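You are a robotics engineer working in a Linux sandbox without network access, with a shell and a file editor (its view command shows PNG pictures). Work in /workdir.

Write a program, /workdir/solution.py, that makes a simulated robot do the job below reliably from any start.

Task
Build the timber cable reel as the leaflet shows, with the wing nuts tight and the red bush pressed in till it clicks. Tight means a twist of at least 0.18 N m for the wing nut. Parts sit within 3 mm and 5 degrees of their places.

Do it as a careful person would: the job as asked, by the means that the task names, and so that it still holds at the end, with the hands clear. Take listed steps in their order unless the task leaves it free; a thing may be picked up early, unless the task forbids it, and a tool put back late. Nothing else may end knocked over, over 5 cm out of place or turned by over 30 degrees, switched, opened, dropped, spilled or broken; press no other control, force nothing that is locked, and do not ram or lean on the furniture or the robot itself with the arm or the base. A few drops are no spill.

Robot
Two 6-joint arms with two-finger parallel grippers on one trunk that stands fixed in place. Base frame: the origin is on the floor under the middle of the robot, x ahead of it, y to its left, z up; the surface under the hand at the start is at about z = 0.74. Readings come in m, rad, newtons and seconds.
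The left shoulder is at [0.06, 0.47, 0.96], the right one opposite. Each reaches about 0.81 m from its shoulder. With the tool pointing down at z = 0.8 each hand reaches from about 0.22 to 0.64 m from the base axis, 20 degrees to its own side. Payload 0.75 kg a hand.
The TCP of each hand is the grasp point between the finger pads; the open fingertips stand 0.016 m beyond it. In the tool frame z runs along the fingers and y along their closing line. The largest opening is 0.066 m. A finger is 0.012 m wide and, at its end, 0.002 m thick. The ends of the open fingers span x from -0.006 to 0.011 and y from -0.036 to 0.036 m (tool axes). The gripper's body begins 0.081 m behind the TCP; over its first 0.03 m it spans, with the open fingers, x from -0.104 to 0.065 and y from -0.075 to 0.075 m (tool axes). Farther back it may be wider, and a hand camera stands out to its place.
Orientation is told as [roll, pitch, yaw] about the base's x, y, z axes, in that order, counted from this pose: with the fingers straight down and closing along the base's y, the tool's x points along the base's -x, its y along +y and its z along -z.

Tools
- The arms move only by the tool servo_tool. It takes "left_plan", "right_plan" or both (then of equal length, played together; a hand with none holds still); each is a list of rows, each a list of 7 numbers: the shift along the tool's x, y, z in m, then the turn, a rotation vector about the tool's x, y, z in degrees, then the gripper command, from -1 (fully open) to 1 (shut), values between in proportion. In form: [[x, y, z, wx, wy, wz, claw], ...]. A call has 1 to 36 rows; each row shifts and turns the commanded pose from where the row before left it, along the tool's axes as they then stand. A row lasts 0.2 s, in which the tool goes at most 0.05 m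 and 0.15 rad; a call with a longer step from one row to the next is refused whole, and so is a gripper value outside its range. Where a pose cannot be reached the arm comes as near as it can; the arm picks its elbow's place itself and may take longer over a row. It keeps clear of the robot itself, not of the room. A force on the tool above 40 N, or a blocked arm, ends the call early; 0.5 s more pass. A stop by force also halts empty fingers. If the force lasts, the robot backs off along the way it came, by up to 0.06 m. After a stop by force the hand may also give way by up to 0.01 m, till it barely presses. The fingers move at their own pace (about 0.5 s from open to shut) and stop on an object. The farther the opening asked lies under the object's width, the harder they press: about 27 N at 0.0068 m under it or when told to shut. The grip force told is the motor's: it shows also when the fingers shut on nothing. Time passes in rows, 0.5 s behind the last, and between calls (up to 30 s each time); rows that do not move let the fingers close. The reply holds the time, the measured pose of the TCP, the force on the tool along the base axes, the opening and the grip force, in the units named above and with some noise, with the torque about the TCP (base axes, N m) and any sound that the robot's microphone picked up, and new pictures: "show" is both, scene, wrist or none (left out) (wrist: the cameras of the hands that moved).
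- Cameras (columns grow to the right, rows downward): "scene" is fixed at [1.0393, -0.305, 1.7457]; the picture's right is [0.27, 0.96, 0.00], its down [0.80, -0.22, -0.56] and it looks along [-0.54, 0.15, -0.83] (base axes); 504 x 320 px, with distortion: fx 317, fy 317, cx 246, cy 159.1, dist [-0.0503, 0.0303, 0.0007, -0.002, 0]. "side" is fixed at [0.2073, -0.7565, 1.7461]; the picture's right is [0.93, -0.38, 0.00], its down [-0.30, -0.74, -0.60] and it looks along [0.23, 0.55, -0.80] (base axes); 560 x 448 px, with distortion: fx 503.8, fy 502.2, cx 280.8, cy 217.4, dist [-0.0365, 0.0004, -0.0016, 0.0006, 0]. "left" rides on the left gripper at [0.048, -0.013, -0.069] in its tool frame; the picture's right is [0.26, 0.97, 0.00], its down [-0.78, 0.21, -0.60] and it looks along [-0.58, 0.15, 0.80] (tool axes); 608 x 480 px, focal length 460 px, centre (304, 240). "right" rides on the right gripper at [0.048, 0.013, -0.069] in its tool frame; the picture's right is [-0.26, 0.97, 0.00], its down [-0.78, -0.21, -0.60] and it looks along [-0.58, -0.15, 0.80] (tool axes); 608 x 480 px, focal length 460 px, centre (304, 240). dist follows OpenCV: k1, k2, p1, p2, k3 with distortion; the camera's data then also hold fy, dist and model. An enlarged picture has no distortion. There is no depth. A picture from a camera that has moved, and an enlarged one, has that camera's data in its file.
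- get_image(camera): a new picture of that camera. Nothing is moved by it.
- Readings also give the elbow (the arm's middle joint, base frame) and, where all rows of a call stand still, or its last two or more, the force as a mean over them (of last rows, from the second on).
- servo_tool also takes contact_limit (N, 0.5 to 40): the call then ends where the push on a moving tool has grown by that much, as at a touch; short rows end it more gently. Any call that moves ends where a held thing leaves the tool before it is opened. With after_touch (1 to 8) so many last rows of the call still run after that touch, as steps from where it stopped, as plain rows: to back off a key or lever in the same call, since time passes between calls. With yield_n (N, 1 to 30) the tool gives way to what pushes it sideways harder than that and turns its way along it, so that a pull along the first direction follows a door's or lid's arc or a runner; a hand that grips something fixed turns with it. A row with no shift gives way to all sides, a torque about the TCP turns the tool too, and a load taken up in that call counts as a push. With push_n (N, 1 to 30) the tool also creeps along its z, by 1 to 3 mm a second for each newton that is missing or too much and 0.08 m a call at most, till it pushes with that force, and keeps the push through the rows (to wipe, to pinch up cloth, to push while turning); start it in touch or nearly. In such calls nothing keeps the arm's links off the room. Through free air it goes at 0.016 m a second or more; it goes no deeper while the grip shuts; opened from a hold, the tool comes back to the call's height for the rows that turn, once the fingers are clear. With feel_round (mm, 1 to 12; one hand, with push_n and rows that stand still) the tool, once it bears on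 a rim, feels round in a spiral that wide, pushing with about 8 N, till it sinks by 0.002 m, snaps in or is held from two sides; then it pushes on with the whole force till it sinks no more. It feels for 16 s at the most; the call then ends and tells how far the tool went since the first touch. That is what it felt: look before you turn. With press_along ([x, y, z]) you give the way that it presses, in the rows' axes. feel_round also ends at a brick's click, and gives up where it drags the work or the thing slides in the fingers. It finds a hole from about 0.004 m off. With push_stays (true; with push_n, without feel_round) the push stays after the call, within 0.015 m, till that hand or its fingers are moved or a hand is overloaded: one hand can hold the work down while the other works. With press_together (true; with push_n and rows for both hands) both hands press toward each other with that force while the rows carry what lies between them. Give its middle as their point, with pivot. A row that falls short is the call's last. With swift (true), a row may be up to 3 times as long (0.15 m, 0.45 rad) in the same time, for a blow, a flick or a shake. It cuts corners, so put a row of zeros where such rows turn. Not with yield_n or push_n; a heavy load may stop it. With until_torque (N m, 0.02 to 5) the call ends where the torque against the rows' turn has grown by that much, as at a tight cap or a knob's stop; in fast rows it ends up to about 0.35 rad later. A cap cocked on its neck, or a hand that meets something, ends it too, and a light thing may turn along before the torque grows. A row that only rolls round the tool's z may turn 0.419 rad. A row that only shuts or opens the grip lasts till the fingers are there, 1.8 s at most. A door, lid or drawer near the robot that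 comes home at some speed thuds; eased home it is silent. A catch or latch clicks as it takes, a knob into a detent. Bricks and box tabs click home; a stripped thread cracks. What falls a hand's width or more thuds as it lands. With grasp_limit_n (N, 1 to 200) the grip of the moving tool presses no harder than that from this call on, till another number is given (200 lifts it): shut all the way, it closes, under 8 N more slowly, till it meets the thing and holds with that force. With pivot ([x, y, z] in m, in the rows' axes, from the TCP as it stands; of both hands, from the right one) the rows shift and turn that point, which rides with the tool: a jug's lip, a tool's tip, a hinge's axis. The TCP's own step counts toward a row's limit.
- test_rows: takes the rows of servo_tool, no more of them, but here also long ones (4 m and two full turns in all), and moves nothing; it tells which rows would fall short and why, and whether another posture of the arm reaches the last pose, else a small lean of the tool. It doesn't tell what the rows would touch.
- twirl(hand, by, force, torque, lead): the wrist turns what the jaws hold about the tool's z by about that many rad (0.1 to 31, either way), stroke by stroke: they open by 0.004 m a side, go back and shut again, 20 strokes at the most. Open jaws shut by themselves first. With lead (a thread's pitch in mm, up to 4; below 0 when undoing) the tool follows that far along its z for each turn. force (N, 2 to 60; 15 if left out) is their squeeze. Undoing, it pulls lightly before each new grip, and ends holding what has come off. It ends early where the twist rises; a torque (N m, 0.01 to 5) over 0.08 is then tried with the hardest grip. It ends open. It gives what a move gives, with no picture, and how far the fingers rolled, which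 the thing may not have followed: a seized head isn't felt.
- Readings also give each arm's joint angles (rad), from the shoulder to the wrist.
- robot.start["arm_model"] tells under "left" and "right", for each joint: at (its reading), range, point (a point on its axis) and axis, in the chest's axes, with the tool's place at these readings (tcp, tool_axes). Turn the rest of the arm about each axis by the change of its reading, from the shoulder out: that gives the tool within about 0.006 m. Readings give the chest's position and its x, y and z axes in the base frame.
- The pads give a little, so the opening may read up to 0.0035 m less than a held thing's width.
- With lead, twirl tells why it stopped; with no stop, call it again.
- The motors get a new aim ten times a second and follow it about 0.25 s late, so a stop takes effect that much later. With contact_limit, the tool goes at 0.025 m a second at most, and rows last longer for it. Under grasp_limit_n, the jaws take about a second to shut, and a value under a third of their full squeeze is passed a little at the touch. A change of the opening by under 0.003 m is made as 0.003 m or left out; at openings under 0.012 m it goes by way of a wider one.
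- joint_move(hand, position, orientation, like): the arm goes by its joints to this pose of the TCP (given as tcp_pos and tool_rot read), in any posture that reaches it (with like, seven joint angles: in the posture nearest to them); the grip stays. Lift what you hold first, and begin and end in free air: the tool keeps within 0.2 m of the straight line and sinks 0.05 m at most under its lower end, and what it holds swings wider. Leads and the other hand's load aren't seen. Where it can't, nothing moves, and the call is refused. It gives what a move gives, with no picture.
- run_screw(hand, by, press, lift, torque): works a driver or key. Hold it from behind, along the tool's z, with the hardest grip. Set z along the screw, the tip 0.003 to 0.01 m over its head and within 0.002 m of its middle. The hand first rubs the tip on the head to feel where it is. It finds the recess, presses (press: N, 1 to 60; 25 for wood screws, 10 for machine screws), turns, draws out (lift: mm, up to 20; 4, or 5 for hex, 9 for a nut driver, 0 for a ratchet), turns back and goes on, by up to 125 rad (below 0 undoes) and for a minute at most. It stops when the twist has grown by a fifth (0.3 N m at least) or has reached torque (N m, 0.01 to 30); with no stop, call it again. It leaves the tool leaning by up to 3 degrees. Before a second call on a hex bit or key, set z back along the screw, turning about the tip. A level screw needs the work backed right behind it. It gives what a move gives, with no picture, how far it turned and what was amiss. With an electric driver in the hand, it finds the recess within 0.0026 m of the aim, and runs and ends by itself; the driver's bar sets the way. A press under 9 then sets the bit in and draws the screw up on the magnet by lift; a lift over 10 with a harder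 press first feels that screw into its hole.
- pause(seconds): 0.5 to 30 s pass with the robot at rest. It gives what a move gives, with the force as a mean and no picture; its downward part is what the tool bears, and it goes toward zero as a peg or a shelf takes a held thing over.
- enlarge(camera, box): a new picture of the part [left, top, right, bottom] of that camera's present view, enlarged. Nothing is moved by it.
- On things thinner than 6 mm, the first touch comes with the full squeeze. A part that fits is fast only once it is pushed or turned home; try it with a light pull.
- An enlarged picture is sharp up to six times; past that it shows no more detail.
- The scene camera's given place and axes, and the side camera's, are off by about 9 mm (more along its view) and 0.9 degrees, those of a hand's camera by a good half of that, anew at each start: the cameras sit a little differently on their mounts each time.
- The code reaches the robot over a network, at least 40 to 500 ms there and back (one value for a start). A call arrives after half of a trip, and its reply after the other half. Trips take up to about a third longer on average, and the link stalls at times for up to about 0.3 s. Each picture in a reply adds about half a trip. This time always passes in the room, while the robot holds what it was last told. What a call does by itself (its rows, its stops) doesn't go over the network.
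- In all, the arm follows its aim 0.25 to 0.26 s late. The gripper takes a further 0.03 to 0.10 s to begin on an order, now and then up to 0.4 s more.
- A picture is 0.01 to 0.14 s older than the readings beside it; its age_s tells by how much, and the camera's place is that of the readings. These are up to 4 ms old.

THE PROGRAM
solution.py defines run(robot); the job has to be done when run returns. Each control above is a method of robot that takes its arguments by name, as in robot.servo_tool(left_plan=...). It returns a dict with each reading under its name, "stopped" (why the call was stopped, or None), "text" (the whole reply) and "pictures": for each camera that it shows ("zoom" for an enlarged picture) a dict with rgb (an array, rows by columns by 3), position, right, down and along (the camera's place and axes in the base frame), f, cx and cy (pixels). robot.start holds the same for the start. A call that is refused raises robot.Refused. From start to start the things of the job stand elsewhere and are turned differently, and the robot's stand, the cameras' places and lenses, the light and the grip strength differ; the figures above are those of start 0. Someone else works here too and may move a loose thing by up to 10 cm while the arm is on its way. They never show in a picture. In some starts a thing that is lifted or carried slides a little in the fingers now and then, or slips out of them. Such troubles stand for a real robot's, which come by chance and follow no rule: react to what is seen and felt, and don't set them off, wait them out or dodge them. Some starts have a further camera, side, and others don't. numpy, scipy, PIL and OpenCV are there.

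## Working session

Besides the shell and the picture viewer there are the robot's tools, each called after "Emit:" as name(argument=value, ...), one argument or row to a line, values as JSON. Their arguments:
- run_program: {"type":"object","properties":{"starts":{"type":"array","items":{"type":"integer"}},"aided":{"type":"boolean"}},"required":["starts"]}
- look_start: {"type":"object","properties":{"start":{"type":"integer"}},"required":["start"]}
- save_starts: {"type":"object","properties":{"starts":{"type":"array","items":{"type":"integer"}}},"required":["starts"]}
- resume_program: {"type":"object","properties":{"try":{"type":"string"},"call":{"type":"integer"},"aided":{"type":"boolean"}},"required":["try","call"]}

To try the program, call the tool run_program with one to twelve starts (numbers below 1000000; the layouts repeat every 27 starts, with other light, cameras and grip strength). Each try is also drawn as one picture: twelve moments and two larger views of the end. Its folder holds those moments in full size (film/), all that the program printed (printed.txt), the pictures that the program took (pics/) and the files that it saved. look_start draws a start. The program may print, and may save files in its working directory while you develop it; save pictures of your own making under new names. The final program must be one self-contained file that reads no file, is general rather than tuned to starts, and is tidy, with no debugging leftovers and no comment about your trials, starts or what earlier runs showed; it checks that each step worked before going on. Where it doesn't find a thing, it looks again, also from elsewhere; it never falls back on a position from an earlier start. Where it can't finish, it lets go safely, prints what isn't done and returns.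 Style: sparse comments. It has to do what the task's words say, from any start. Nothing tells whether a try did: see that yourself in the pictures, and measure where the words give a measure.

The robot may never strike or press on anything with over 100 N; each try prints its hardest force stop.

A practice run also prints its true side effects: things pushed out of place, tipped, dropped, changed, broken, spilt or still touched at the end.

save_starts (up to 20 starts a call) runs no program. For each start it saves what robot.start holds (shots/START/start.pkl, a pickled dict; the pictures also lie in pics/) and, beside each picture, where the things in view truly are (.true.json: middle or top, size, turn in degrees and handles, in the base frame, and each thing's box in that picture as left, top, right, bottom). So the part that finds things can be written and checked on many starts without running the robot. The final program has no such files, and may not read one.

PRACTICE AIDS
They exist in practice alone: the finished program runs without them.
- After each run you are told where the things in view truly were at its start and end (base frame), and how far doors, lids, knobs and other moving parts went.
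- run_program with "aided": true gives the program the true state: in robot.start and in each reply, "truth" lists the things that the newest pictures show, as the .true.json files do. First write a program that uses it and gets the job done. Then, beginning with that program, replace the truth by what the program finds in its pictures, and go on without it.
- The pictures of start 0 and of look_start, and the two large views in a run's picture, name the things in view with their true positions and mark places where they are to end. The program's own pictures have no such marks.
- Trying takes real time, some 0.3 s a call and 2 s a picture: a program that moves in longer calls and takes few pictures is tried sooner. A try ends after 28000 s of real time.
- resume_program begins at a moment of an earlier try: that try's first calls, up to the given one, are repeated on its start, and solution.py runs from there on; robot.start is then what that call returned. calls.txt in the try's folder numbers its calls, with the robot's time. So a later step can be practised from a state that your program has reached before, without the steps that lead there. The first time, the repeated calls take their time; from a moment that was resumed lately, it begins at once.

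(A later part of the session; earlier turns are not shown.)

```bash
cd /workdir; cat src/a_math.py src/b_arm.py
```

```text
"""Builds the timber cable reel: tube, eight staves, upper flange, washers, wing nuts, red bush."""
import contextlib
import copy
import functools
import itertools

import cv2
import numpy as np
from scipy.optimize import least_squares
from scipy.spatial import ConvexHull

cv2.setNumThreads(1)
MM = 0.001
DEG = np.pi / 180
BENCH = 0.74
X, Y, Z = np.eye(3)


class Trouble(Exception):
    """A step did not work out."""


# ---------------------------------------------------------------- poses

def unit(v):
    return v / (np.linalg.norm(v, axis=-1, keepdims=True) + 1e-12)


def norm(v):
    return float(np.linalg.norm(v))


def wrap(a, period=2 * np.pi):
    return (a + period / 2) % period - period / 2


def heading(a):
    return np.array([np.cos(a), np.sin(a), 0.0])


def bearing(v):
    return float(np.arctan2(v[1], v[0]))


def rot(v):
    return cv2.Rodrigues(np.asarray(v, float))[0]


def rotvec(R):
    v = 0.5 * np.array([R[2, 1] - R[1, 2], R[0, 2] - R[2, 0], R[1, 0] - R[0, 1]])
    s, c = norm(v), (R[0, 0] + R[1, 1] + R[2, 2] - 1) / 2
    if s < 1e-6:
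        return v if c > 0 else cv2.Rodrigues(np.ascontiguousarray(R[:3, :3]))[0].ravel()
    return v * np.arctan2(s, c) / s


def swing(a, b):
    """The least rotation that takes direction a to direction b."""
    v = np.cross(a, b)
    return rot(unit(v) * np.arctan2(norm(v), a @ b))


def pose(p=(0, 0, 0), R=None):
    T = np.eye(4)
    T[:3, 3] = p
    if R is not None:
        T[:3, :3] = R
    return T


def flat(x, y, z, yaw=0.0):
    return pose((x, y, z), rot(Z * yaw))


def inv(T):
    return pose(-T[:3, :3].T @ T[:3, 3], T[:3, :3].T)


def put(T, P):
    return np.asarray(P, float) @ T[:3, :3].T + T[:3, 3]


def at(T):
    return T[:3, 3].copy()


def yaw_of(T):
    return bearing(T[:3, 0])


def lean_of(T):
    return float(np.arccos(np.clip(T[2, 2], -1, 1)))


def moved(T, v):
    return pose(v) @ T


def nudge(T, d):
    """T shifted by d[:3] and turned about its own origin by d[3:], both along the outer axes."""
    return pose(T[:3, 3] + d[:3], rot(d[3:]) @ T[:3, :3])


def gap(A, B):
    """The nudge that takes B to A."""
    return np.r_[A[:3, 3] - B[:3, 3], rotvec(A[:3, :3] @ B[:3, :3].T)]


def levelled(T):
    return pose(at(T), swing(T[:3, 2], Z) @ T[:3, :3])


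def skew(v):
    return np.array([[0, -v[2], v[1]], [v[2], 0, -v[0]], [-v[1], v[0], 0]])


def downward(yaw, pitch=0.0):
    """Tool axes with the camera looking toward yaw, the fingers leaning that way by pitch."""
    return rot(Z * yaw) @ rot(-Y * pitch) @ np.diag([-1.0, 1.0, -1.0])


# ---------------------------------------------------------------- arms

WRIST_TO_TOOL = np.array([[0.0, 0, 1], [0, 1, 0], [-1, 0, 0]])
OPENING, TIP, PAD = 66 * MM, 15.7 * MM, 4 * MM
# Half the band in which friction holds each joint against its command, in rad; the shoulder's grows with its load.
STICTION = np.array([2.6, 2.0, 4.8, 4.0, 4.5, 4.2]) * 1e-3
SHOULDER, ROLL = np.eye(6)[[1, 5]]
# How far off a joint ends once it has been moved.
SCATTER = np.array([1.2, 2.6, 1.8, 2.0, 2.0, 2.0]) * 1e-3


class Arm:
    """One arm: its kinematics, the error of its readings and its moves. Poses are true poses."""

    def __init__(self, robot, side):
        self.robot, self.side, self.reply = robot, side, robot.start
        model = robot.start['arm_model'][side]
        joints = [0, 1, 3, 4, 5, 6]
        points = np.array(model['point'] + [model['tcp']])
        self.mirror = 1 if side == 'right' else -1
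        self.signs = np.array([self.mirror, 1, 1, self.mirror, 1, self.mirror])
        self.base = points[1] + robot.start['chest position']
        self.links = [norm(points[b] - points[a]) for a, b in ((1, 3), (3, 5), (5, 7))]
        upper = points[3] - points[1]
        self.rest = np.arctan2(upper[2], upper[:2] @ unit(points[5, :2] - points[1, :2])) + model['at'][1]
        self.limits = np.array(model['range'])[joints]
        self.error = np.zeros(16)
        self.load = 0.0
        self.slack = np.zeros(6)
        self.opening = OPENING
        self.doubt = 61
        self.looked = None
        self.parked = self.clicked = False
        self.part = self.grasp = self.held = None
        self.read(robot.start)
        self.lens = inv(self.chain(self.q)[0]) @ camera_pose(robot.start['pictures'][side])

    def chain(self, q):
        """Tool pose, joint axes and points on them, for the arm without errors."""
        turn = rot(Z * q[0])
        lift = self.rest - q[1]
        elbow = self.base + turn @ np.array([np.cos(lift), 0, np.sin(lift)]) * self.links[0]
        fore = turn @ rot(Y * (q[1] + q[2] - np.pi / 2))
        wrist = elbow + fore[:, 0] * self.links[1]
        hand = fore @ rot(X * q[3]) @ rot(Y * q[4])
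        T = pose(wrist + hand[:, 0] * self.links[2], hand @ rot(X * q[5]) @ WRIST_TO_TOOL)
        axes = np.array([Z, turn[:, 1], turn[:, 1], fore[:, 0], hand[:, 1], hand[:, 0]])
        return T, axes, np.array([self.base, self.base, elbow, wrist, wrist, wrist])

    def place_wrist(self, azimuth, out, up, pointing):
        """The first five joints for a wrist place and a finger direction, or None."""
        a, b, _ = self.links
        span = np.hypot(out, up)
        if not 0.12 < span < a + b - 1e-4:
            return None
        lift = np.arctan2(up, out) + np.arccos((a * a + span * span - b * b) / (2 * a * span))
        pitch = np.arctan2(up - a * np.sin(lift), out - a * np.cos(lift))
        d = (rot(Z * azimuth) @ rot(-Y * pitch)).T @ pointing
        shoulder = self.rest - lift
        return np.array([azimuth, shoulder, np.pi / 2 - shoulder - pitch,
                         np.arctan2(d[1], -d[2]), np.arccos(np.clip(d[0], -1, 1)), 0.0])

    def unchain(self, T):
        w = at(T) - T[:3, 2] * self.links[2] - self.base
        q = self.place_wrist(bearing(w), np.hypot(w[0], w[1]), w[2], T[:3, 2])
        if q is not None:
            x = self.chain(q)[0][:3, :3].T @ T[:3, 0]
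            q[5] = np.arctan2(x[1], x[0])
        return q

    def torques(self, q, load):
        """Gravity's torque on each joint, from rough link masses."""
        T, axes, points = self.chain(q)
        places = np.array([(points[1] + points[2]) / 2, (points[2] + points[3]) / 2, put(T, (0, 0, -0.115)), at(T)])
        weights = np.array([7.8, 6.9, 8.8, load]) * (np.arange(6)[:, None] <= [1, 2, 4, 4])
        arms = weights @ places - weights.sum(1)[:, None] * points
        return axes[:, 1] * arms[:, 0] - axes[:, 0] * arms[:, 1]

    def bend(self, q, load=None):
        """True joint angles less the read ones."""
        give = np.r_[0, self.error[12:16], 0]
        return self.error[:6] + give * (self.torques(q, self.load if load is None else load) - [0, 6, 3.5, 0, 0, 0])

    def true(self, q, load=None):
        return self.chain(q + self.bend(q, load))[0]

    def mount(self):
        return self.lens @ pose(self.error[6:9], rot(self.error[9:12]))

    def solve(self, T, spare=0.0):
        """Joint readings at which the tool truly is at T, or None."""
        aim = self.unchain(T)
        if aim is None:
            return None
        q = aim - self.bend(aim - self.bend(aim))
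        room = np.minimum(q - self.limits[:, 0], self.limits[:, 1] - q)
        straight = np.pi / 2 - self.rest
        if room.min() < 0.08 + spare or q[2] < straight + 0.2 + spare or q[4] < 0.2 + spare or abs(q[3]) > 2.0:
            return None
        return q

    def read(self, reply):
        self.reply = reply
        angles = np.array(reply[self.side + '_joint angles'])[[0, 1, 3, 4, 5, 6]] * self.signs
        roll, pitch, yaw = reply[self.side + '_tool_rot']
        T = pose(reply[self.side + '_tcp_pos'], rot(Z * yaw) @ rot(Y * pitch) @ rot(X * roll) @ downward(0))
        q = self.unchain(T)
        self.q = q if q is not None and np.abs(q - angles).max() < 0.02 else angles

    @property
    def tool(self):
        return self.true(self.q)

    @property
    def width(self):
        return self.reply[self.side + '_width']

    @property
    def twist(self):
        return self.reply[self.side + '_wrist_torque'][2]

    def send(self, rows, aim=None, **options):
        """Runs rows that take the joints' command to aim, or leave it. False if they ended early."""
        claw = float(np.clip(1 - 2 * self.opening / OPENING, -1, 1))
        rows = [[float(v) for v in row] + [claw] for row in rows]
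        aim = self.q + self.slack if aim is None else aim
        self.parked = False
        self.read(self.robot.servo_tool(**{self.side + '_plan': rows}, **options))
        heard = self.reply['text'].partition('heard:')[2].partition('\n')[0]
        if heard: log('  HEARD', heard)
        self.clicked |= 'snap' in heard or 'click' in heard
        stopped = self.reply['stopped'] or 'out of reach' in self.reply['text']
        self.slack = np.zeros(6) if stopped else aim - self.q
        return not stopped

    def follow(self, path, rest=0, show=None, bearing_on=False, lead=1, **options):
        """Runs through joint readings, leading each joint by its friction. False if it ended early."""
        path = list(path)
        band = lead * (STICTION + SHOULDER * 0.0017 * abs(self.torques(path[-1], self.load)[1]))
        while path:
            last, slack, rows = self.q, np.clip(self.slack, -band, band), []
            T = self.chain(last + self.slack)[0]
            while path and len(rows) < 30:
                q = path.pop(0)
                slack = np.where(np.abs(q - last) > 4e-4, np.sign(q - last) * band, slack)
                U = self.chain(q + slack)[0]
                d = gap(inv(T) @ U, np.eye(4))
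                count = int(max(norm(d[:3]) / 0.049, norm(d[3:]) / 0.148)) + 1
                rows += [np.r_[rot(-d[3:] * k / count) @ d[:3], d[3:] / DEG] / count for k in range(count)]
                T, last = U, q
            rows += [np.zeros(6)] * (0 if path else rest)
            if not self.send(rows, last + slack, **options, **({'show': show} if show and not path else {})):
                return False
            if lead and not bearing_on:
                self.slack = np.clip(self.slack, -band, band)
        return True

    def arc(self, start, goal):
        """Joint readings from start to goal, with the wrist going round the shoulder."""
        ends = []
        for q in (start, goal):
            T, _, points = self.chain(q)
            w = points[3] - self.base
            ends.append(np.r_[q[0], w @ heading(q[0]), w[2], rot(-Z * q[0]) @ T[:3, 2], q[5] + q[3] * np.cos(q[4])])
        d = ends[1] - ends[0]
        shift = norm(at(self.chain(goal)[0]) - at(self.chain(start)[0]))
        path = []
        for t in eased(max(shift / 0.038, abs(d[0]) / 0.085, np.hypot(norm(d[3:6]), d[6] - d[0]) / 0.125))[:-1]:
            s = ends[0] + t * d
            pointing = unit(s[3:6])
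            up = s[2] + self.links[2] * (s[5] - pointing[2])
            q = self.place_wrist(s[0], min(s[1], np.sqrt(0.603 ** 2 - up ** 2)), up, rot(Z * s[0]) @ pointing)
            q[5] = s[6] - q[3] * np.cos(q[4])
            path.append(np.clip(q, self.limits[:, 0] + 0.06, self.limits[:, 1] - 0.06))
        return path + [goal]

    def line(self, start, goal, step=0.025):
        """Joint readings along the straight way between two poses."""
        d = gap(goal, start)
        path = [self.solve(nudge(start, d * t), -0.06) for t in eased(max(norm(d[:3]) / step, norm(d[3:]) / 0.11))]
        if any(q is None for q in path) or np.abs(np.diff(path + path[-1:], axis=0)).max() > 1.0:
            raise Trouble('the %s hand cannot go straight there' % self.side)
        return path

    def glide(self, goal, step=0.025, **options):
        return self.follow(self.line(self.tool, goal, step), **options)

    def raised(self, T, height):
        """T lifted to that height, and drawn in as far as the arm's reach asks."""
        inward = -heading(bearing(at(T) - self.base))
        for pull in np.arange(0, 0.2, 0.01):
            U = moved(T, Z * max(height - T[2, 3], 0) + inward * pull)
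            if self.solve(U, -0.04) is not None:
                return U
        raise Trouble('the %s hand cannot rise there' % self.side)

    def rise(self, T, height):
        """Joint readings from T up to that height."""
        steps = eased((height - T[2, 3]) / 0.035) if height > T[2, 3] + 0.003 else []
        return [self.solve(self.raised(T, T[2, 3] + t * (height - T[2, 3])), -0.06) for t in steps]

    def across(self, start, goal):
        """Like arc, but by way of an upright hand where the wrist would pass through straight."""
        path = self.arc(start, goal)
        if min(q[4] for q in path) < min(start[4], goal[4], 0.3) - 0.03:
            middle = self.chain(path[len(path) // 2])[0]
            upright = self.raised(pose(at(middle), swing(middle[:3, 2], -Z) @ middle[:3, :3]), 0)
            via = self.solve(upright, -0.06)
            path = self.arc(start, via) + self.arc(via, goal)
        return path

    def viewpoint(self, target, R, distance, row=120):
        """The pose with axes R that has the target in that picture row, so far from the camera."""
        return pose(target - R @ put(self.mount(), unit(np.array([0, (row - 240) / 460, 1])) * distance), R)

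    def jacobian(self, q, point):
        _, axes, places = self.chain(q + self.bend(q))
        return np.vstack([np.cross(axes, put(self.true(q), point) - places).T, axes.T])

    def dipped(self, point, z):
        """The joints as they are, but with the shoulder turned till that point of the tool is at z."""
        q = self.q
        for _ in range(2):
            q = q + SHOULDER * (z - put(self.true(q), point)[2]) / self.jacobian(q, point)[2, 1]
        return q

    def settle(self, goal, point=(PAD, 0, 0.01), within=0.7 * MM, upright=None, tries=6):
        """Moves as few joints as will do, till that point of the tool is at its goal.

        Without upright, the point is only lined up, so that the shoulder alone will lower it to the goal."""
        weights = 1 / np.array([within, within, upright or 1, 0.02, 0.02, 0.025])
        for attempt in range(tries + 1):
            q = self.q if upright else self.dipped(point, put(goal, point)[2])
            miss = weights * gap(goal @ pose(point), self.true(q) @ pose(point))
            if norm(miss) < 1 + 0.1 * attempt or attempt == tries:
                log('  settle', attempt, miss / weights * 1e3, round((self.tool[2, 3] - goal[2, 3]) * 1e3, 1))
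                return
            J = self.jacobian(q, point)
            J = (J if upright else J - np.outer(J[:, 1], J[2] / J[2, 1])) * weights[:, None]
            choices = []
            for moving in itertools.product((0, 1), repeat=6):
                step = np.linalg.solve((J * moving).T @ (J * moving) + 300 * np.eye(6), (J * moving).T @ miss)
                choices.append((norm(miss - J @ step) ** 2 + norm(J * moving * SCATTER) ** 2, step))
            step = min(choices[1:], key=lambda choice: choice[0])[1]
            if not upright and put(self.true(self.q + step), point)[2] < put(goal, point)[2] + 1.5 * MM:
                step -= SHOULDER * 0.006
            self.follow([self.q + step])

    def poise(self, goal, point, height):
        """The pose from which the shoulder alone lowers that point of the tool by height to its goal."""
        q = self.solve(goal, -0.06)
        if q is None:
            raise Trouble('the %s hand does not reach there' % self.side)
        return self.true(q + SHOULDER * height / self.jacobian(q, point)[2, 1])

    def line_up(self, goal, point):
        """Brings that point of the tool to just above its goal."""
        above = self.poise(goal, point, 6 * MM)
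        self.follow(self.line(self.tool, moved(above, Z * 5 * MM), 0.012) + [self.solve(above, -0.06)])
        self.settle(goal, point)

    def dip(self, point, z, beyond, step=4 * MM):
        """Lowers that point to z by the shoulder alone, and gives its height once it is there or borne."""
        start = self.q
        for extra in np.arange(0, beyond + 1e-6, step):
            aim = self.dipped(point, z - extra)
            self.follow([start + SHOULDER * (aim - start)], bearing_on=True)
            height = put(self.tool, point)[2]
            if height < z + 1.5 * MM:
                break
        log('  dip', extra * 1e3, round((height - z) * 1e3, 1))
        return height

    def borne_down(self, q, beyond):
        """The joints led past q by that much, so that the tool pushes straight down."""
        lever = self.jacobian(q, np.zeros(3))[2]
        push = np.array([0, lever[1], 0.6 * lever[2], 0, 0, 0])
        return q - push * beyond / (push @ lever)

    def press(self, goal, beyond, step=0.008):
        """Goes to the goal and bears down; gives how far above the goal the tool stays."""
        path = self.line(self.tool, goal, step)
        self.follow(path + [self.borne_down(path[-1], beyond)], bearing_on=True)
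        return self.tool[2, 3] - goal[2, 3]

    def touch_down(self, goal):
        """Goes down to the goal and on, till something bears the tool."""
        self.glide(moved(goal, Z * 2 * MM), 0.008)
        start = self.q
        for beyond in np.arange(3, 20, 4) * MM:
            aim = self.dipped(np.zeros(3), goal[2, 3] - beyond)
            self.follow([start + SHOULDER * (aim - start)], bearing_on=True)
            if self.tool[2, 3] - goal[2, 3] + beyond > 3.5 * MM:
                break
        log('  touch', beyond * 1e3, gap(self.tool, goal) * 1e3)
        return self.tool[2, 3] - goal[2, 3]

    def roll(self, angle, pace=0.4, **options):
        """Turns the last joint alone, by pace a row. False if it ended early."""
        count = int(abs(angle) / pace) + 1
        return self.send([ROLL * angle / DEG / count] * count, self.q + self.slack + ROLL * angle, **options)

    def grip(self, opening):
        """Sets the fingers, with any push taken off the arm."""
        self.opening = opening
        self.follow([self.q], rest=2, lead=0)

    def look(self):
        """A picture taken at rest."""
        if self.side not in self.reply['pictures'] or self.looked is self.reply:
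            self.send([np.zeros(6)], show='wrist')
        self.looked = self.reply
        return View(self.reply['pictures'][self.side], self)


def eased(rows):
    """Shares of a way that takes that many rows at full pace, with a gentle start and end."""
    n = int(rows + 1.7) if rows > 0.3 else 1
    pace = np.minimum(np.minimum(np.arange(n) + 1, n - np.arange(n) - 0.3) / 2, 1)
    return np.cumsum(pace) / pace.sum()


def camera_pose(picture):
    u, _, v = np.linalg.svd(np.stack([picture['right'], picture['down'], picture['along']], 1))
    return pose(picture['position'], u @ v)
```

```bash
cd /workdir; cat src/c_vision.py src/d_parts.py
```

```text
# ---------------------------------------------------------------- seeing

class Shape:
    """A part as edge samples, round sides and convex solids, in its own frame."""

    def __init__(self, step):
        self.step, self.points, self.along = step, np.zeros((0, 3)), np.zeros((0, 3))
        self.facing, self.rounds, self.solids, self.hulls = np.zeros((0, 3)), [], [], []

    def add(self, points, along, facing=None):
        """With facing (outward, upward), the samples show only from that side."""
        self.points, self.along = np.vstack([self.points, points]), np.vstack([self.along, along])
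        self.facing = np.vstack([self.facing, facing[0] * np.cross(along, Z) + facing[1] * Z if facing else 0 * along])
        return self

    def line(self, a, b, step=None, facing=None):
        a, b = np.array(a, float), np.array(b, float)
        n = int(norm(b - a) / (step or self.step)) + 1
        return self.add(a + (b - a) * ((np.arange(n) + 0.5) / n)[:, None], np.tile(unit(b - a), (n, 1)), facing)

    def loop(self, corners, step=None, facing=None):
        for a, b in zip(corners, np.roll(corners, -1, 0)):
            self.line(a, b, step, facing)
        return self

    def ring(self, r, z, centre=(0, 0, 0), step=None, facing=None):
        points = polygon(r, z, max(10, int(2 * np.pi * r / (step or self.step))))
        return self.add(points + centre, unit(np.cross(Z, points)), facing)

    def solid(self, corners):
        planes = np.unique(np.round(ConvexHull(corners).equations, 7), axis=0)
        middle = np.mean(corners, axis=0)
        self.solids.append((planes, middle, np.linalg.norm(corners - middle, axis=1).max()))
        return self.bulk(corners)

    def bulk(self, corners):
        """A convex piece that is in the hand's way but hides no edges."""
        self.hulls.append(np.asarray(corners))
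        return self

    def drum(self, r, low, high, centre=(0, 0, 0), sides=True):
        if sides:
            self.rounds.append((r, low, high, np.array(centre, float)))
        return self.solid(cylinder(r, low, high) + centre)

    def edges(self, eye):
        """The samples that the part itself does not hide from eye."""
        front = ((eye - self.points) * self.facing).sum(1) >= 0
        points, along = [self.points[front]], [self.along[front]]
        for r, low, high, centre in self.rounds:
            span = norm((eye - centre)[:2])
            if span > 1.2 * r:
                n = int((high - low) / self.step) + 2
                heights = np.outer(low + (high - low) * (np.arange(n) + 0.5) / n, Z)
                for side in (-1, 1):
                    points.append(centre + r * heading(bearing(eye - centre) + side * np.arccos(r / span)) + heights)
                    along.append(np.tile(Z, (n, 1)))
        points, along = np.vstack(points), np.vstack(along)
        seen = ~self.hides(eye, points, -0.15 * MM)
        return points[seen], along[seen]

    def hides(self, eye, points, margin):
        hidden, rays = np.zeros(len(points), bool), points - eye
        directions = unit(rays)
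        for planes, middle, radius in self.solids:
            near = np.flatnonzero((directions @ (middle - eye)) ** 2 > norm(middle - eye) ** 2 - (radius + 0.003) ** 2)
            if len(near):
                slope = rays[near] @ planes[:, :3].T + 1e-12
                t = (margin - planes[:, 3] - planes[:, :3] @ eye) / slope
                enter, leave = np.where(slope < 0, t, 0).max(1), np.where(slope > 0, t, 1).min(1)
                hidden[near] |= enter < np.minimum(leave, 1)
        return hidden


def polygon(r, z, n, phase=0.0):
    a = phase + np.arange(n) * 2 * np.pi / n
    return np.stack([r * np.cos(a), r * np.sin(a), np.full(n, z)], 1)


def cylinder(r, low, high):
    return np.vstack([polygon(r, z, 24 if r < 0.05 else 48) for z in (low, high)])


def box(xs, ys, zs):
    return np.array([(x, y, z) for x in xs for y in ys for z in zs]) * MM


def sample(image, uv):
    flat_uv = np.asarray(uv, np.float32).reshape(-1, 2)
    n = len(flat_uv)
    grid = np.vstack([flat_uv, np.zeros((1024 - n % 1024, 2), np.float32)]).reshape(-1, 1024, 2)
    values = cv2.remap(image, grid, None, cv2.INTER_LINEAR, borderMode=cv2.BORDER_REPLICATE)
    return values.reshape((-1,) + image.shape[2:])[:n].reshape(np.shape(uv)[:-1] + image.shape[2:])


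def blur(image, sigma):
    return cv2.GaussianBlur(image.astype(np.float32), (0, 0), sigma)


class View:
    """A picture with the pose of its camera."""

    def __init__(self, picture, arm=None):
        self.rgb, self.f, self.arm, self.wide = picture['rgb'], picture['f'], arm, False
        self.centre = np.array([picture['cx'], picture['cy']]) - 0.5
        self.size = np.array(self.rgb.shape[1::-1])
        self.open, self.grains, self.hues = self.inside(), {}, {}
        if arm is None:
            self.camera = camera_pose(picture)
            K = np.array([[self.f, 0, self.centre[0]], [0, self.f, self.centre[1]], [0, 0, 1]])
            lens = K.copy()
            lens[1, 1] = picture.get('fy', self.f)
            self.rgb = cv2.undistort(self.rgb, lens, np.array(picture.get('dist', np.zeros(5))), None, K)
        else:
            self.q, self.load, self.width = arm.q, arm.load, arm.width
            self.refresh()

    def inside(self):
        return np.pad(np.ones(self.size[::-1] - 6, np.float32), 3)

    def soft(self):
        return blur(np.sqrt(self.rgb.astype(np.float32)), 0.7)

    def shed(self):
        """Frees the memory of what can be worked out again."""
        vars(self).pop('soft', None)
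        self.grains, self.hues = {}, {}

    def refresh(self):
        """Places the camera by the arm's newest calibration, and masks the fingers."""
        self.tool = self.arm.true(self.q, self.load)
        self.camera = self.tool @ self.arm.mount()
        mask = np.zeros(self.rgb.shape[:2], np.uint8)
        for corners in fingers(FINGER_SHADE, self.width):
            cv2.fillConvexPoly(mask, cv2.convexHull(self.project(put(self.tool, corners)).astype(np.int32)), 1)
        self.open = self.inside() * (1 - cv2.dilate(mask, np.ones((self.arm.doubt,) * 2, np.uint8)))

    @property
    def eye(self):
        return at(self.camera)

    def project(self, points):
        p = (points - self.eye) @ self.camera[:3, :3]
        return p[..., :2] / np.maximum(p[..., 2:], 0.004) * self.f + self.centre

    def ray(self, uv):
        d = (np.asarray(uv, float) - self.centre) / self.f
        return np.concatenate([d, np.ones(d.shape[:-1] + (1,))], -1) @ self.camera[:3, :3].T

    def on_level(self, uv, z):
        d = self.ray(uv)
        return self.eye + d * ((z - self.eye[2]) / np.minimum(d[..., 2:], -1e-3))

    def shows(self, points, others=()):
        points = np.asarray(points, float)
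        seen = sample(self.open, np.clip(self.project(points), -5, 2000)) > 0.5
        for shape, T in others:
            seen &= ~shape.hides(put(inv(T), self.eye), put(inv(T), points.reshape(-1, 3)), 0.7 * MM).reshape(seen.shape)
        return seen

    def edges(self, shape, T, others=()):
        """The part's edge samples that this picture should show."""
        points, along = shape.edges(put(inv(T), self.eye))
        seen = self.shows(put(T, points), others)
        return points[seen], along[seen]

    def across(self, points, along):
        uv = self.project(points)
        t = unit(self.project(points + along * 1e-4) - uv)
        return uv, np.stack([t[..., 1], -t[..., 0]], -1)

    def search(self, uv, normals, reach):
        """Offset and strength of the best edge along each normal."""
        step = 0.5 if reach < 8 else 1.0
        offsets = np.arange(-reach - 2 * step, reach + 2.01 * step, step)
        spots = uv[:, None] + offsets[:, None] * normals[:, None]
        side = 1.2 * np.stack([-normals[:, 1], normals[:, 0]], 1)[:, None]
        profile = sample(self.soft, np.stack([spots - side, spots, spots + side])).mean(0)
        g = np.linalg.norm(profile[:, 2:] - profile[:, :-2], axis=2) / (2 * step)
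        offsets = offsets[2:-2]
        peaks = (g[:, 1:-1] >= g[:, 2:]) & (g[:, 1:-1] > g[:, :-2])
        score = peaks * np.minimum(g[:, 1:-1], 1.2) * np.exp(-0.5 * (offsets / (0.8 * reach)) ** 2)
        best, rows = score.argmax(1), np.arange(len(uv))
        a, b, c = g[rows, best], g[rows, best + 1], g[rows, best + 2]
        fine = np.clip(0.5 * (a - c) / np.minimum(a - 2 * b + c, -1e-6), -1, 1)
        return offsets[best] + fine * step, b * (score.max(1) > 0)

    def grain(self, sigma):
        """Edge directions with their angle doubled, strong and faint edges weighing nearly alike."""
        if sigma not in self.grains:
            soft = blur(self.soft, 0.7)
            gx, gy = (cv2.Sobel(soft, cv2.CV_32F, *d, scale=0.125) for d in ((1, 0), (0, 1)))
            field = np.stack([(gx * gx - gy * gy).sum(2), 2 * (gx * gy).sum(2)], -1)
            field *= (self.open / (np.linalg.norm(field, axis=2) + 0.025))[..., None]
            self.grains[sigma] = blur(field, sigma) * max(1.0, sigma / 1.5) ** 0.5
        return self.grains[sigma]

    def scan(self, shape, T, shifts, sigma, others=(), most=150):
        """Summed agreement of the part's edges with the picture at each shift, and their number."""
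        points, along = shape.edges(put(inv(T), self.eye))
        points, along = put(T, points), along @ T[:3, :3].T
        keep = np.ones(len(points), bool)
        for other, U in others:
            keep &= ~other.hides(put(inv(U), self.eye), put(inv(U), points), 0.0)
        stride = keep.sum() // most + 1
        points, along = points[keep][::stride], along[keep][::stride]
        if not len(points):
            return np.zeros(len(shifts)), np.zeros(len(shifts))
        n = self.across(points, along)[1]
        wanted = np.stack([n[:, 0] ** 2 - n[:, 1] ** 2, 2 * n[:, 0] * n[:, 1]], 1)
        uv = np.clip(self.project(points + shifts[:, None]), -5, 2000)
        seen = sample(self.open, uv)
        return ((sample(self.grain(sigma), uv) * wanted).sum(2) * seen).sum(1), seen.sum(1) + 0.15 * len(points)

    def hue(self, name):
        """Where the picture has the colour of wood or of brightly lit wood, or is red or blue."""
        if not self.hues:
            r, g, b = np.moveaxis(blur(self.rgb, 1.0), 2, 0)
            total = r + g + b + 30
            self.hues = {'wood': ((r - b) / total > np.where(r > 215, 0.085, 0.12)) & (g > 0.56 * r) & (g > 1.15 * b),
                         'pale': (r > 160) & (r > 1.15 * b) & (g > 1.14 * b),
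                         'red': ((r - g) / total > 0.24) & (g - b < 0.25 * (r - g)),
                         'blue': ((b - r) / total > 0.17) & ((b - g) / total > 0.11)}
        return self.hues[name] * self.open


class Fit:
    """A part's pose found from its edges: T, how many samples were in view and the share that agree."""

    def __init__(self, views, shape, T, spread, reaches=(6, 3, 2), others=(), axes=None, prior=None, pivot=(0, 0, 0),
                 blunt=1):
        prior = T if prior is None else prior
        about = np.block([[np.eye(3), -skew(prior[:3, :3] @ pivot)], [np.zeros((3, 3)), np.eye(3)]])
        weigh = np.diag(1 / np.array(spread)) @ np.kron(np.eye(2), np.eye(3) if axes is None else axes.T)
        middle, weighed = pose(pivot), weigh @ about
        self.seen, self.share = 0, 0.0
        for reach in reaches:
            pairs = []
            for view in views:
                points, along = view.edges(shape, T, others)
                if len(points):
                    uv, normals = view.across(put(T, points), along @ T[:3, :3].T)
                    offset, strength = view.search(uv, normals, reach)
                    trust = strength ** 4 / (strength ** 4 + 0.2 ** 4)
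                    pairs.append((view, points, uv + offset[:, None] * normals, normals, trust))
            if not pairs:
                break
            trust = np.concatenate([pair[4] for pair in pairs])
            for scale in (reach / 2, reach / 4, max(reach / 6, 0.45)):
                J, miss = (np.concatenate(part) for part in zip(*[self.linearise(T, *pair[:4]) for pair in pairs]))
                weights = trust / (1 + (miss / scale) ** 2) ** 2 / max(scale, 0.7 * blunt) ** 2
                pull = J.T @ (weights * miss) + weighed.T @ weigh @ gap(prior @ middle, T @ middle)
                T = nudge(T, np.linalg.solve(J.T @ (J * weights[:, None]) + weighed.T @ weighed, pull))
            self.seen = len(miss)
            self.share = float(np.mean(trust * (np.abs(miss) < 1.0)))
        self.T = T

    @staticmethod
    def linearise(T, view, points, found, normals):
        points = put(T, points)
        p = (points - view.eye) @ view.camera[:3, :3]
        xy = p[:, :2] / p[:, 2:]
        g = np.c_[normals, -(normals * xy).sum(1)] * (view.f / p[:, 2:]) @ view.camera[:3, :3].T
        return np.c_[g, np.cross(points - at(T), g)], ((found - xy * view.f - view.centre) * normals).sum(1)


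def ranged(T, prior, point, eye, spread, axes=np.eye(3)):
    """T slid along the line of sight toward the prior, since size tells the range only roughly."""
    sight, off = unit(put(T, point) - eye), put(T, point) - put(prior, point)
    a, b = sight @ axes / spread, off @ axes / spread
    return moved(T, sight * np.clip(-(a @ b) / (a @ a + (2.2 * MM) ** -2), -4 * MM, 4 * MM))


def square(reach, step):
    side = np.arange(-round(reach / step), round(reach / step) + 1) * step
    return np.stack(np.broadcast_arrays(side[:, None], side, 0.0), -1).reshape(-1, 3)


def best_pose(views, shape, poses, shifts, sigma, others=()):
    """The score and pose, of all poses under all shifts, whose edges agree best with the pictures."""
    best = -1.0, poses[0]
    for T in poses:
        total, count = np.sum([view.scan(shape, T, shifts, sigma, others) for view in views], axis=0)
        score = total / np.maximum(count, 1)
        if score.max() > best[0]:
            best = float(score.max()), moved(T, shifts[score.argmax()])
    return best


# ---------------------------------------------------------------- the hand

HALF_TIP = 4.8 * MM
KNUCKLE = np.array([(-32, 0, -45), (-32, 11, -45), (21, 3, -45), (21, 28, -45)]) * MM
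FINGER = np.vstack([box((-0.85, 8.7), (0, 1.65), (15.7,)), KNUCKLE])
FINGER_SHADE = np.vstack([FINGER, KNUCKLE - Z * 17 * MM])


def fingers(points, width):
    return [(points + Y * width / 2) * (1, side, 1) for side in (-1, 1)]


def skin(corners, step):
    """Points on the faces of a convex body."""
    found = []
    for a, b, c in corners[ConvexHull(corners).simplices]:
        n = int(max(norm(b - a), norm(c - a), norm(c - b)) / step * 1.5) + 1
        found += [a + (b - a) * i / n + (c - a) * j / n for i in range(n + 1) for j in range(n + 1 - i)]
    found = np.vstack([corners, found])
    return found[np.union1d(np.arange(len(corners)), np.unique(np.round(found / step), axis=0, return_index=True)[1])]


def finger_edges():
    """The outline of the open fingers' ends, as their own camera sees it."""
    shape = Shape(2 * MM)
    ends = np.array([(9, 1.65, 15.7), (15.15, 14.4, -14.3), (-1, 0, 15.7), (-11.15, 2.67, -14.3), (9, 0, 15.7)]) * MM
    for points in fingers(ends, OPENING):
        shape.line(points[0], points[1]).line(points[2], points[3]).line(points[2], points[4], 1 * MM)
    return shape, np.vstack(fingers(ends[[2, 4]], OPENING))


FINGER_EDGES, FINGER_TIPS = finger_edges()
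FINGER_SKIN = skin(FINGER, 4 * MM)
PALM_SKIN = np.vstack([skin(piece, 12 * MM) for piece in (
    box((-27, 17), (-75, 75), (-75, -105)), box((38, 64), (-36, 36), (-68, -100)),
    box((-112, -30), (-30, 30), (-96, -145)), cylinder(42 * MM, -0.24, -0.1))])
KNUCKLE_SKIN = skin(box((-28, 21), (0, 24), (-45, -75)), 10 * MM)


class Grasp:
    """The tool's pose on a part, with the pads on contact and the fingertips bite beyond it."""

    def __init__(self, contact, closing, pointing, width, bite, room=6 * MM, cost=0.0, aside=0.0):
        R = np.stack([np.cross(closing, pointing), closing, pointing], 1)
        self.T = pose(contact - R @ (PAD + aside, 0, TIP - bite), R)
        self.contact, self.width, self.cost = np.asarray(contact, float), width, cost
        self.opening = min(width + 2 * room, OPENING)
        self.tilt = float(np.arccos(np.clip(-pointing[2], -1, 1)))


def low_grasp(contact, closing, down, tilt, width, depth, **more):
    """A leaning grasp whose lowest fingertip corner is that deep under the contact."""
    s, c, off = abs(np.sin(tilt)), np.cos(tilt), HALF_TIP * max(1 - abs(tilt) / 0.7, 0)
    return Grasp(contact, closing, rot(closing * tilt) @ down, width, depth * c - off * s,
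                 aside=np.sign(tilt) * (off * c + depth * s - HALF_TIP), **more)


def fan(closings, tilts):
    """Closing and pointing directions, leaning from straight down about the closing line."""
    return [(n, rot(n * tilt * DEG) @ -Z, tilt * DEG) for n in closings for tilt in tilts]


AROUND = [heading(a) for a in np.arange(0, 360, 30) * DEG]


# ---------------------------------------------------------------- the parts (origins at their feet)

PLY, FLOOR, ROD_TOP = 16 * MM, 7 * MM, 126 * MM
DECK = 114 * MM
RIM_RADIUS = 120.25 * MM
THREAD, PITCH, SPIGOT = 6.7 * MM, 1.25 * MM, 7.5 * MM
RODS = polygon(56 * MM, 0, 4, np.pi / 4)


class Rest:
    """A way to lie on a flat top, with the outline seen from above at that level."""

    def __init__(self, T, level, outlines, span=0, step=15, play=None, rolls=(0,)):
        self.T, self.level, self.yaws = T, level, np.arange(0, span or 1, step) * DEG
        self.play, self.rolls = np.array(play or ((-12, -6, 0, 6, 12) if span else (0,))) * DEG, np.array(rolls) * DEG
        self.extent = float(np.linalg.norm(outlines[0][:, :2], axis=1).max())
        self.outline = Shape(max(1.2 * MM, self.extent / 30))
        for corners in outlines:
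            self.outline.loop(corners * (1, 1, 0))


class Kind:
    def __init__(self, name, count, shape, colour, weight, rests, grasps, is_round=False, close_up=None):
        self.name, self.count, self.shape, self.colour, self.weight = name, count, shape, colour, weight
        self.rests, self.grasps, self.is_round, self.close_up = rests, grasps, is_round, close_up or shape
        corners = np.vstack(shape.hulls)
        self.middle = (corners.min(0) + corners.max(0)) / 2
        self.radius = float(np.linalg.norm(corners - self.middle, axis=1).max())
        self.skin = np.vstack([skin(hull, max(8 * MM, self.radius / 6)) for hull in shape.hulls])


def annulus(outer, inner):
    return [polygon(outer, 0, 24), polygon(inner, 0, 16)[::-1]]


def oblong(length, width):
    return [np.array([(1, 1, 0), (-1, 1, 0), (-1, -1, 0), (1, -1, 0)]) * (length, width, 0) / 2]


def octagon(apothem, z):
    return polygon(apothem / np.cos(np.pi / 8), z, 8)


def rod_end(shape, rod, low, top):
    return shape.ring(2.8 * MM, top, rod, 1.2 * MM).drum(3.9 * MM, low, top - 3 * MM, rod).bulk(
        cylinder(4 * MM, low, top) + rod)


def lower_flange():
    shape = Shape(7 * MM).ring(RIM_RADIUS, PLY, step=4 * MM).ring(83.3 * MM, PLY).loop(octagon(61.9 * MM, PLY))
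    shape.ring(81.4 * MM, 13.8 * MM, facing=(-1, 0.7)).ring(81.4 * MM, FLOOR, facing=(-1, -0.15))
    shape.loop(octagon(63.8 * MM, 13.8 * MM), facing=(1, 0.7)).loop(octagon(63.8 * MM, FLOOR), facing=(1, -0.15))
    shape.ring(14.5 * MM, PLY, step=4 * MM).ring(10.4 * MM, FLOOR, step=4 * MM, facing=(-1, 0))
    for rod in RODS:
        rod_end(shape, rod, 99 * MM, ROD_TOP).drum(3.9 * MM, PLY, 99 * MM, rod, sides=False)
    return shape.bulk(cylinder(RIM_RADIUS, 0, PLY))


def upper_flange():
    shape = Shape(3 * MM).ring(RIM_RADIUS, PLY, step=5 * MM).ring(RIM_RADIUS, 0.3 * MM, step=8 * MM, facing=(1, -0.1))
    shape.ring(20 * MM, 31.6 * MM).ring(13.25 * MM, 31.6 * MM).ring(20 * MM, PLY, facing=(1, -0.1))
    arrow = np.array([(-24, 99.8), (8, 99.8), (8, 105), (26, 97), (8, 89), (8, 94.2), (-24, 94.2)])
    for k, rod in enumerate(RODS):
        shape.ring(4.6 * MM, PLY, rod, 1.5 * MM)
        shape.loop(put(flat(0, 0, PLY, k * np.pi / 2), np.c_[arrow, np.zeros(7)] * MM), 6 * MM)
    shape.drum(20 * MM, PLY, 31.6 * MM).drum(RIM_RADIUS, 0, PLY, sides=False)
    grasps = [Grasp(Z * 25 * MM, n, a, 40 * MM, 6.5 * MM - 5 * MM * abs(tilt), 9 * MM)
              for n, a, tilt in fan(AROUND, (0, -15, 15, 30))]
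    rest = Rest(np.eye(4), PLY, [polygon(RIM_RADIUS, 0, 48)], play=range(-45, 45, 3))
    return Kind('upper flange', 1, shape, 'wood', 3.5, [rest], grasps)


def tube():
    length = 114 * MM
    shape = Shape(5 * MM).drum(12.9 * MM, 0, length).ring(12.9 * MM, 0.7 * MM, step=3 * MM, facing=(1, -0.1))
    for z, up in ((length, 1), (0, -1)):
        shape.ring(12.2 * MM, z, step=2 * MM, facing=(0, up)).ring(10.4 * MM, z, step=2 * MM, facing=(0, up))
    rests = [Rest(np.eye(4), length, [polygon(10 * MM, 0, 24)[::-1]]),
             Rest(pose((-length / 2, 0, 13 * MM), rot(Y * np.pi / 2)), 13 * MM, oblong(length, 24 * MM), 180, 5)]
    grasps = [Grasp(Z * (length - 12 * MM), n, a, 26 * MM, 8 * MM, 8 * MM)
              for n, a, _ in fan(AROUND, (0, -15, 15, -30, 30, -45, 45, -60, 60, -75, 75))]
    return Kind('tube', 1, shape, 'steel', 1.0, rests, grasps, True)


def stave_profile(inset, z):
    a = np.linspace(-1, 1, 9) * np.arcsin((30.4 * MM - 1.2 * inset) / (81.5 * MM - inset))
    back = [heading(b) * (81.5 * MM - inset) - X * 73.05 * MM for b in a]
    face = [np.array([inset - 8.45 * MM, side * (26.05 * MM - 0.67 * inset), 0]) for side in (1, -1)]
    return np.array(back + face) + Z * z


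def stave():
    """Its x points out of the reel, through the rounded back."""
    top, shoulder, foot = stave_profile(0.65 * MM, 0.1), stave_profile(0, 98.4 * MM), stave_profile(0, 1.2 * MM)
    shape = Shape(4 * MM).loop(top, 2.5 * MM, (-1, -0.45)).loop(shoulder, 2.5 * MM, (1, 0.45))
    close_up = Shape(2 * MM).loop(top, 1.5 * MM).loop(shoulder, 1.2 * MM, (1, 0.45))
    for version in (shape, close_up):
        version.loop(foot, facing=(1, 0)).solid(np.vstack([top, shoulder, stave_profile(0, 0)]))
        for k in (0, 8, 9, 10):
            version.line(foot[k], shoulder[k])
    rests = [Rest(np.eye(4), 99 * MM, [shoulder], 360, 10)]
    for side, level, width in ((-1, 10.5 * MM, 60 * MM), (1, 16 * MM, 52 * MM)):
        T = pose((-side * 0.05, 0, 8.1 * MM), rot(Y * side * np.pi / 2))
        rests.append(Rest(T, level, oblong(0.1, width), 180, 5))
    # Leaning forward, the hand's camera sees the stave's foot.
    grasps = [Grasp(Z * 89 * MM, n, a, 16.2 * MM, 7 * MM, cost=1.2 * (tilt <= 0))
              for n, a, tilt in fan((X, -X), range(-75, 76, 15))]
    grasps += [Grasp((2 * MM, 0, 80 * MM), n, a, 59.7 * MM, 3 * MM, cost=1.5)
               for n, a, tilt in fan((Y, -Y), range(-90, 91, 15)) if abs(tilt) > 0.7]
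    return Kind('stave', 8, shape, 'wood', 0.4, rests, grasps, close_up=close_up)


def washer():
    shape = Shape(1.5 * MM).ring(11.7 * MM, 4 * MM).ring(5.15 * MM, 4 * MM).drum(12 * MM, 0, 4 * MM, sides=False)
    shape.ring(12 * MM, 0.3 * MM, step=3 * MM, facing=(1, -0.1))
    grasps = [low_grasp(Z * 2 * MM, n, -Z, tilt, 24 * MM, 2 * MM) for n, _, tilt in fan(AROUND, (0, -15, 15, -30, 30, 40))]
    return Kind('washer', 4, shape, 'steel', 0.1, [Rest(np.eye(4), 4 * MM, annulus(11.7 * MM, 5.15 * MM))], grasps, True)


def wing_nut():
    """Its x runs along the wings."""
    wing = np.array([(7.7, 2.7), (14, 7), (17, 14), (16, 20), (12.4, 21), (5.8, 10)]) * MM
    shape = Shape(1.6 * MM).ring(7.9 * MM, 0.5 * MM).ring(7.9 * MM, 9.5 * MM).drum(7.9 * MM, 0, 10 * MM)
    shape.ring(5.1 * MM, 10 * MM, facing=(0, 1)).ring(5.1 * MM, 0, facing=(0, -1))
    for side in (-1, 1):
        faces = [np.c_[side * wing[:, 0], np.full(6, y), wing[:, 1]] for y in (-1.75 * MM, 1.75 * MM)]
        shape.solid(np.vstack(faces))
        for face in faces:
            for a, b in zip(face, face[1:]):
                shape.line(a, b)
    half = np.c_[np.vstack([(7.9 * MM, 0), wing]) - (0, 10.5 * MM), np.zeros(7)]
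    lying = pose((0, -10.5 * MM, 8 * MM), rot(-X * np.pi / 2))
    rests = [Rest(np.eye(4), 10 * MM, annulus(7.7 * MM, 5.1 * MM), 180, play=range(-90, 90, 6)),
             Rest(lying, 10 * MM, [np.vstack([half, half[::-1] * (-1, 1, 1)])], 360, 15, rolls=range(-20, 21, 10))]
    grasps = [Grasp(Z * 14.5 * MM, n, a, 34 * MM, bite * MM, 5 * MM, cost) for bite, cost in ((4.5, 0), (1.5, 1))
              for n, a, _ in fan((X, -X), range(-135, 136, 15))]
    # A lying nut that is hard to get at is taken by the barrel's ends, or slantwise.
    holds = [((0, -4.5, 5), Z, 10, 3.5, 1.5)]
    for hand in (-1, 1):
        holds += [((4 * hand, 0, 10), unit(Z + 1.11 * hand * X), 31, 4, 1.8), ((0, -4, 5), unit(Z + 1.5 * hand * X), 17.5, 2.5, 3)]
    grasps += [low_grasp(np.array(contact) * MM, side * n, Y, tilt * DEG, width * MM, depth * MM, room=5 * MM, cost=cost)
               for contact, n, width, depth, cost in holds for side in (-1, 1) for tilt in range(-45, 46, 15)]
    grasps += [Grasp(Z * 6 * MM, n, -Z, 16 * MM, 4 * MM, aside=-2 * MM) for n in (Y, -Y)]
    return Kind('wing nut', 4, shape, 'steel', 0.1, rests, grasps)


def bush():
    top = 14.5 * MM
    shape = Shape(2.5 * MM).ring(19.2 * MM, top).ring(10 * MM, top, facing=(0, 1)).drum(19.2 * MM, 7.5 * MM, top)
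    shape.ring(19.2 * MM, 7.5 * MM, facing=(1, -0.1)).drum(12.8 * MM, 0, 7.5 * MM, sides=False)
    grasps = [Grasp(Z * 11.5 * MM, n, a, 38.4 * MM, 3 * MM, 7 * MM) for n, a, _ in fan(AROUND, (0, -15, 15, -30, 30, 45))]
    return Kind('bush', 1, shape, 'red', 0.1, [Rest(np.eye(4), top, annulus(19.2 * MM, 10 * MM))], grasps, True)


RIM = Shape(5 * MM).ring(RIM_RADIUS, PLY)
OUTLINE = Shape(5 * MM).ring(RIM_RADIUS, PLY, facing=(-1, 0)).ring(RIM_RADIUS, 0.5 * MM, facing=(1, 0))
LOWER = lower_flange()
KINDS = TUBE, STAVE, UPPER, WASHER, NUT, BUSH = tube(), stave(), upper_flange(), washer(), wing_nut(), bush()
SMALL = WASHER, NUT, BUSH
BY_BARREL = NUT.grasps[-2:]
ON_COLLAR = [Grasp(Z * 14.5 * MM, n, -Z, 27 * MM, 0, 0) for n in AROUND]
BY_WINGS = Grasp(Z * 14.5 * MM, X, -Z, 34 * MM, 6.5 * MM, 5 * MM, aside=-PAD)
```

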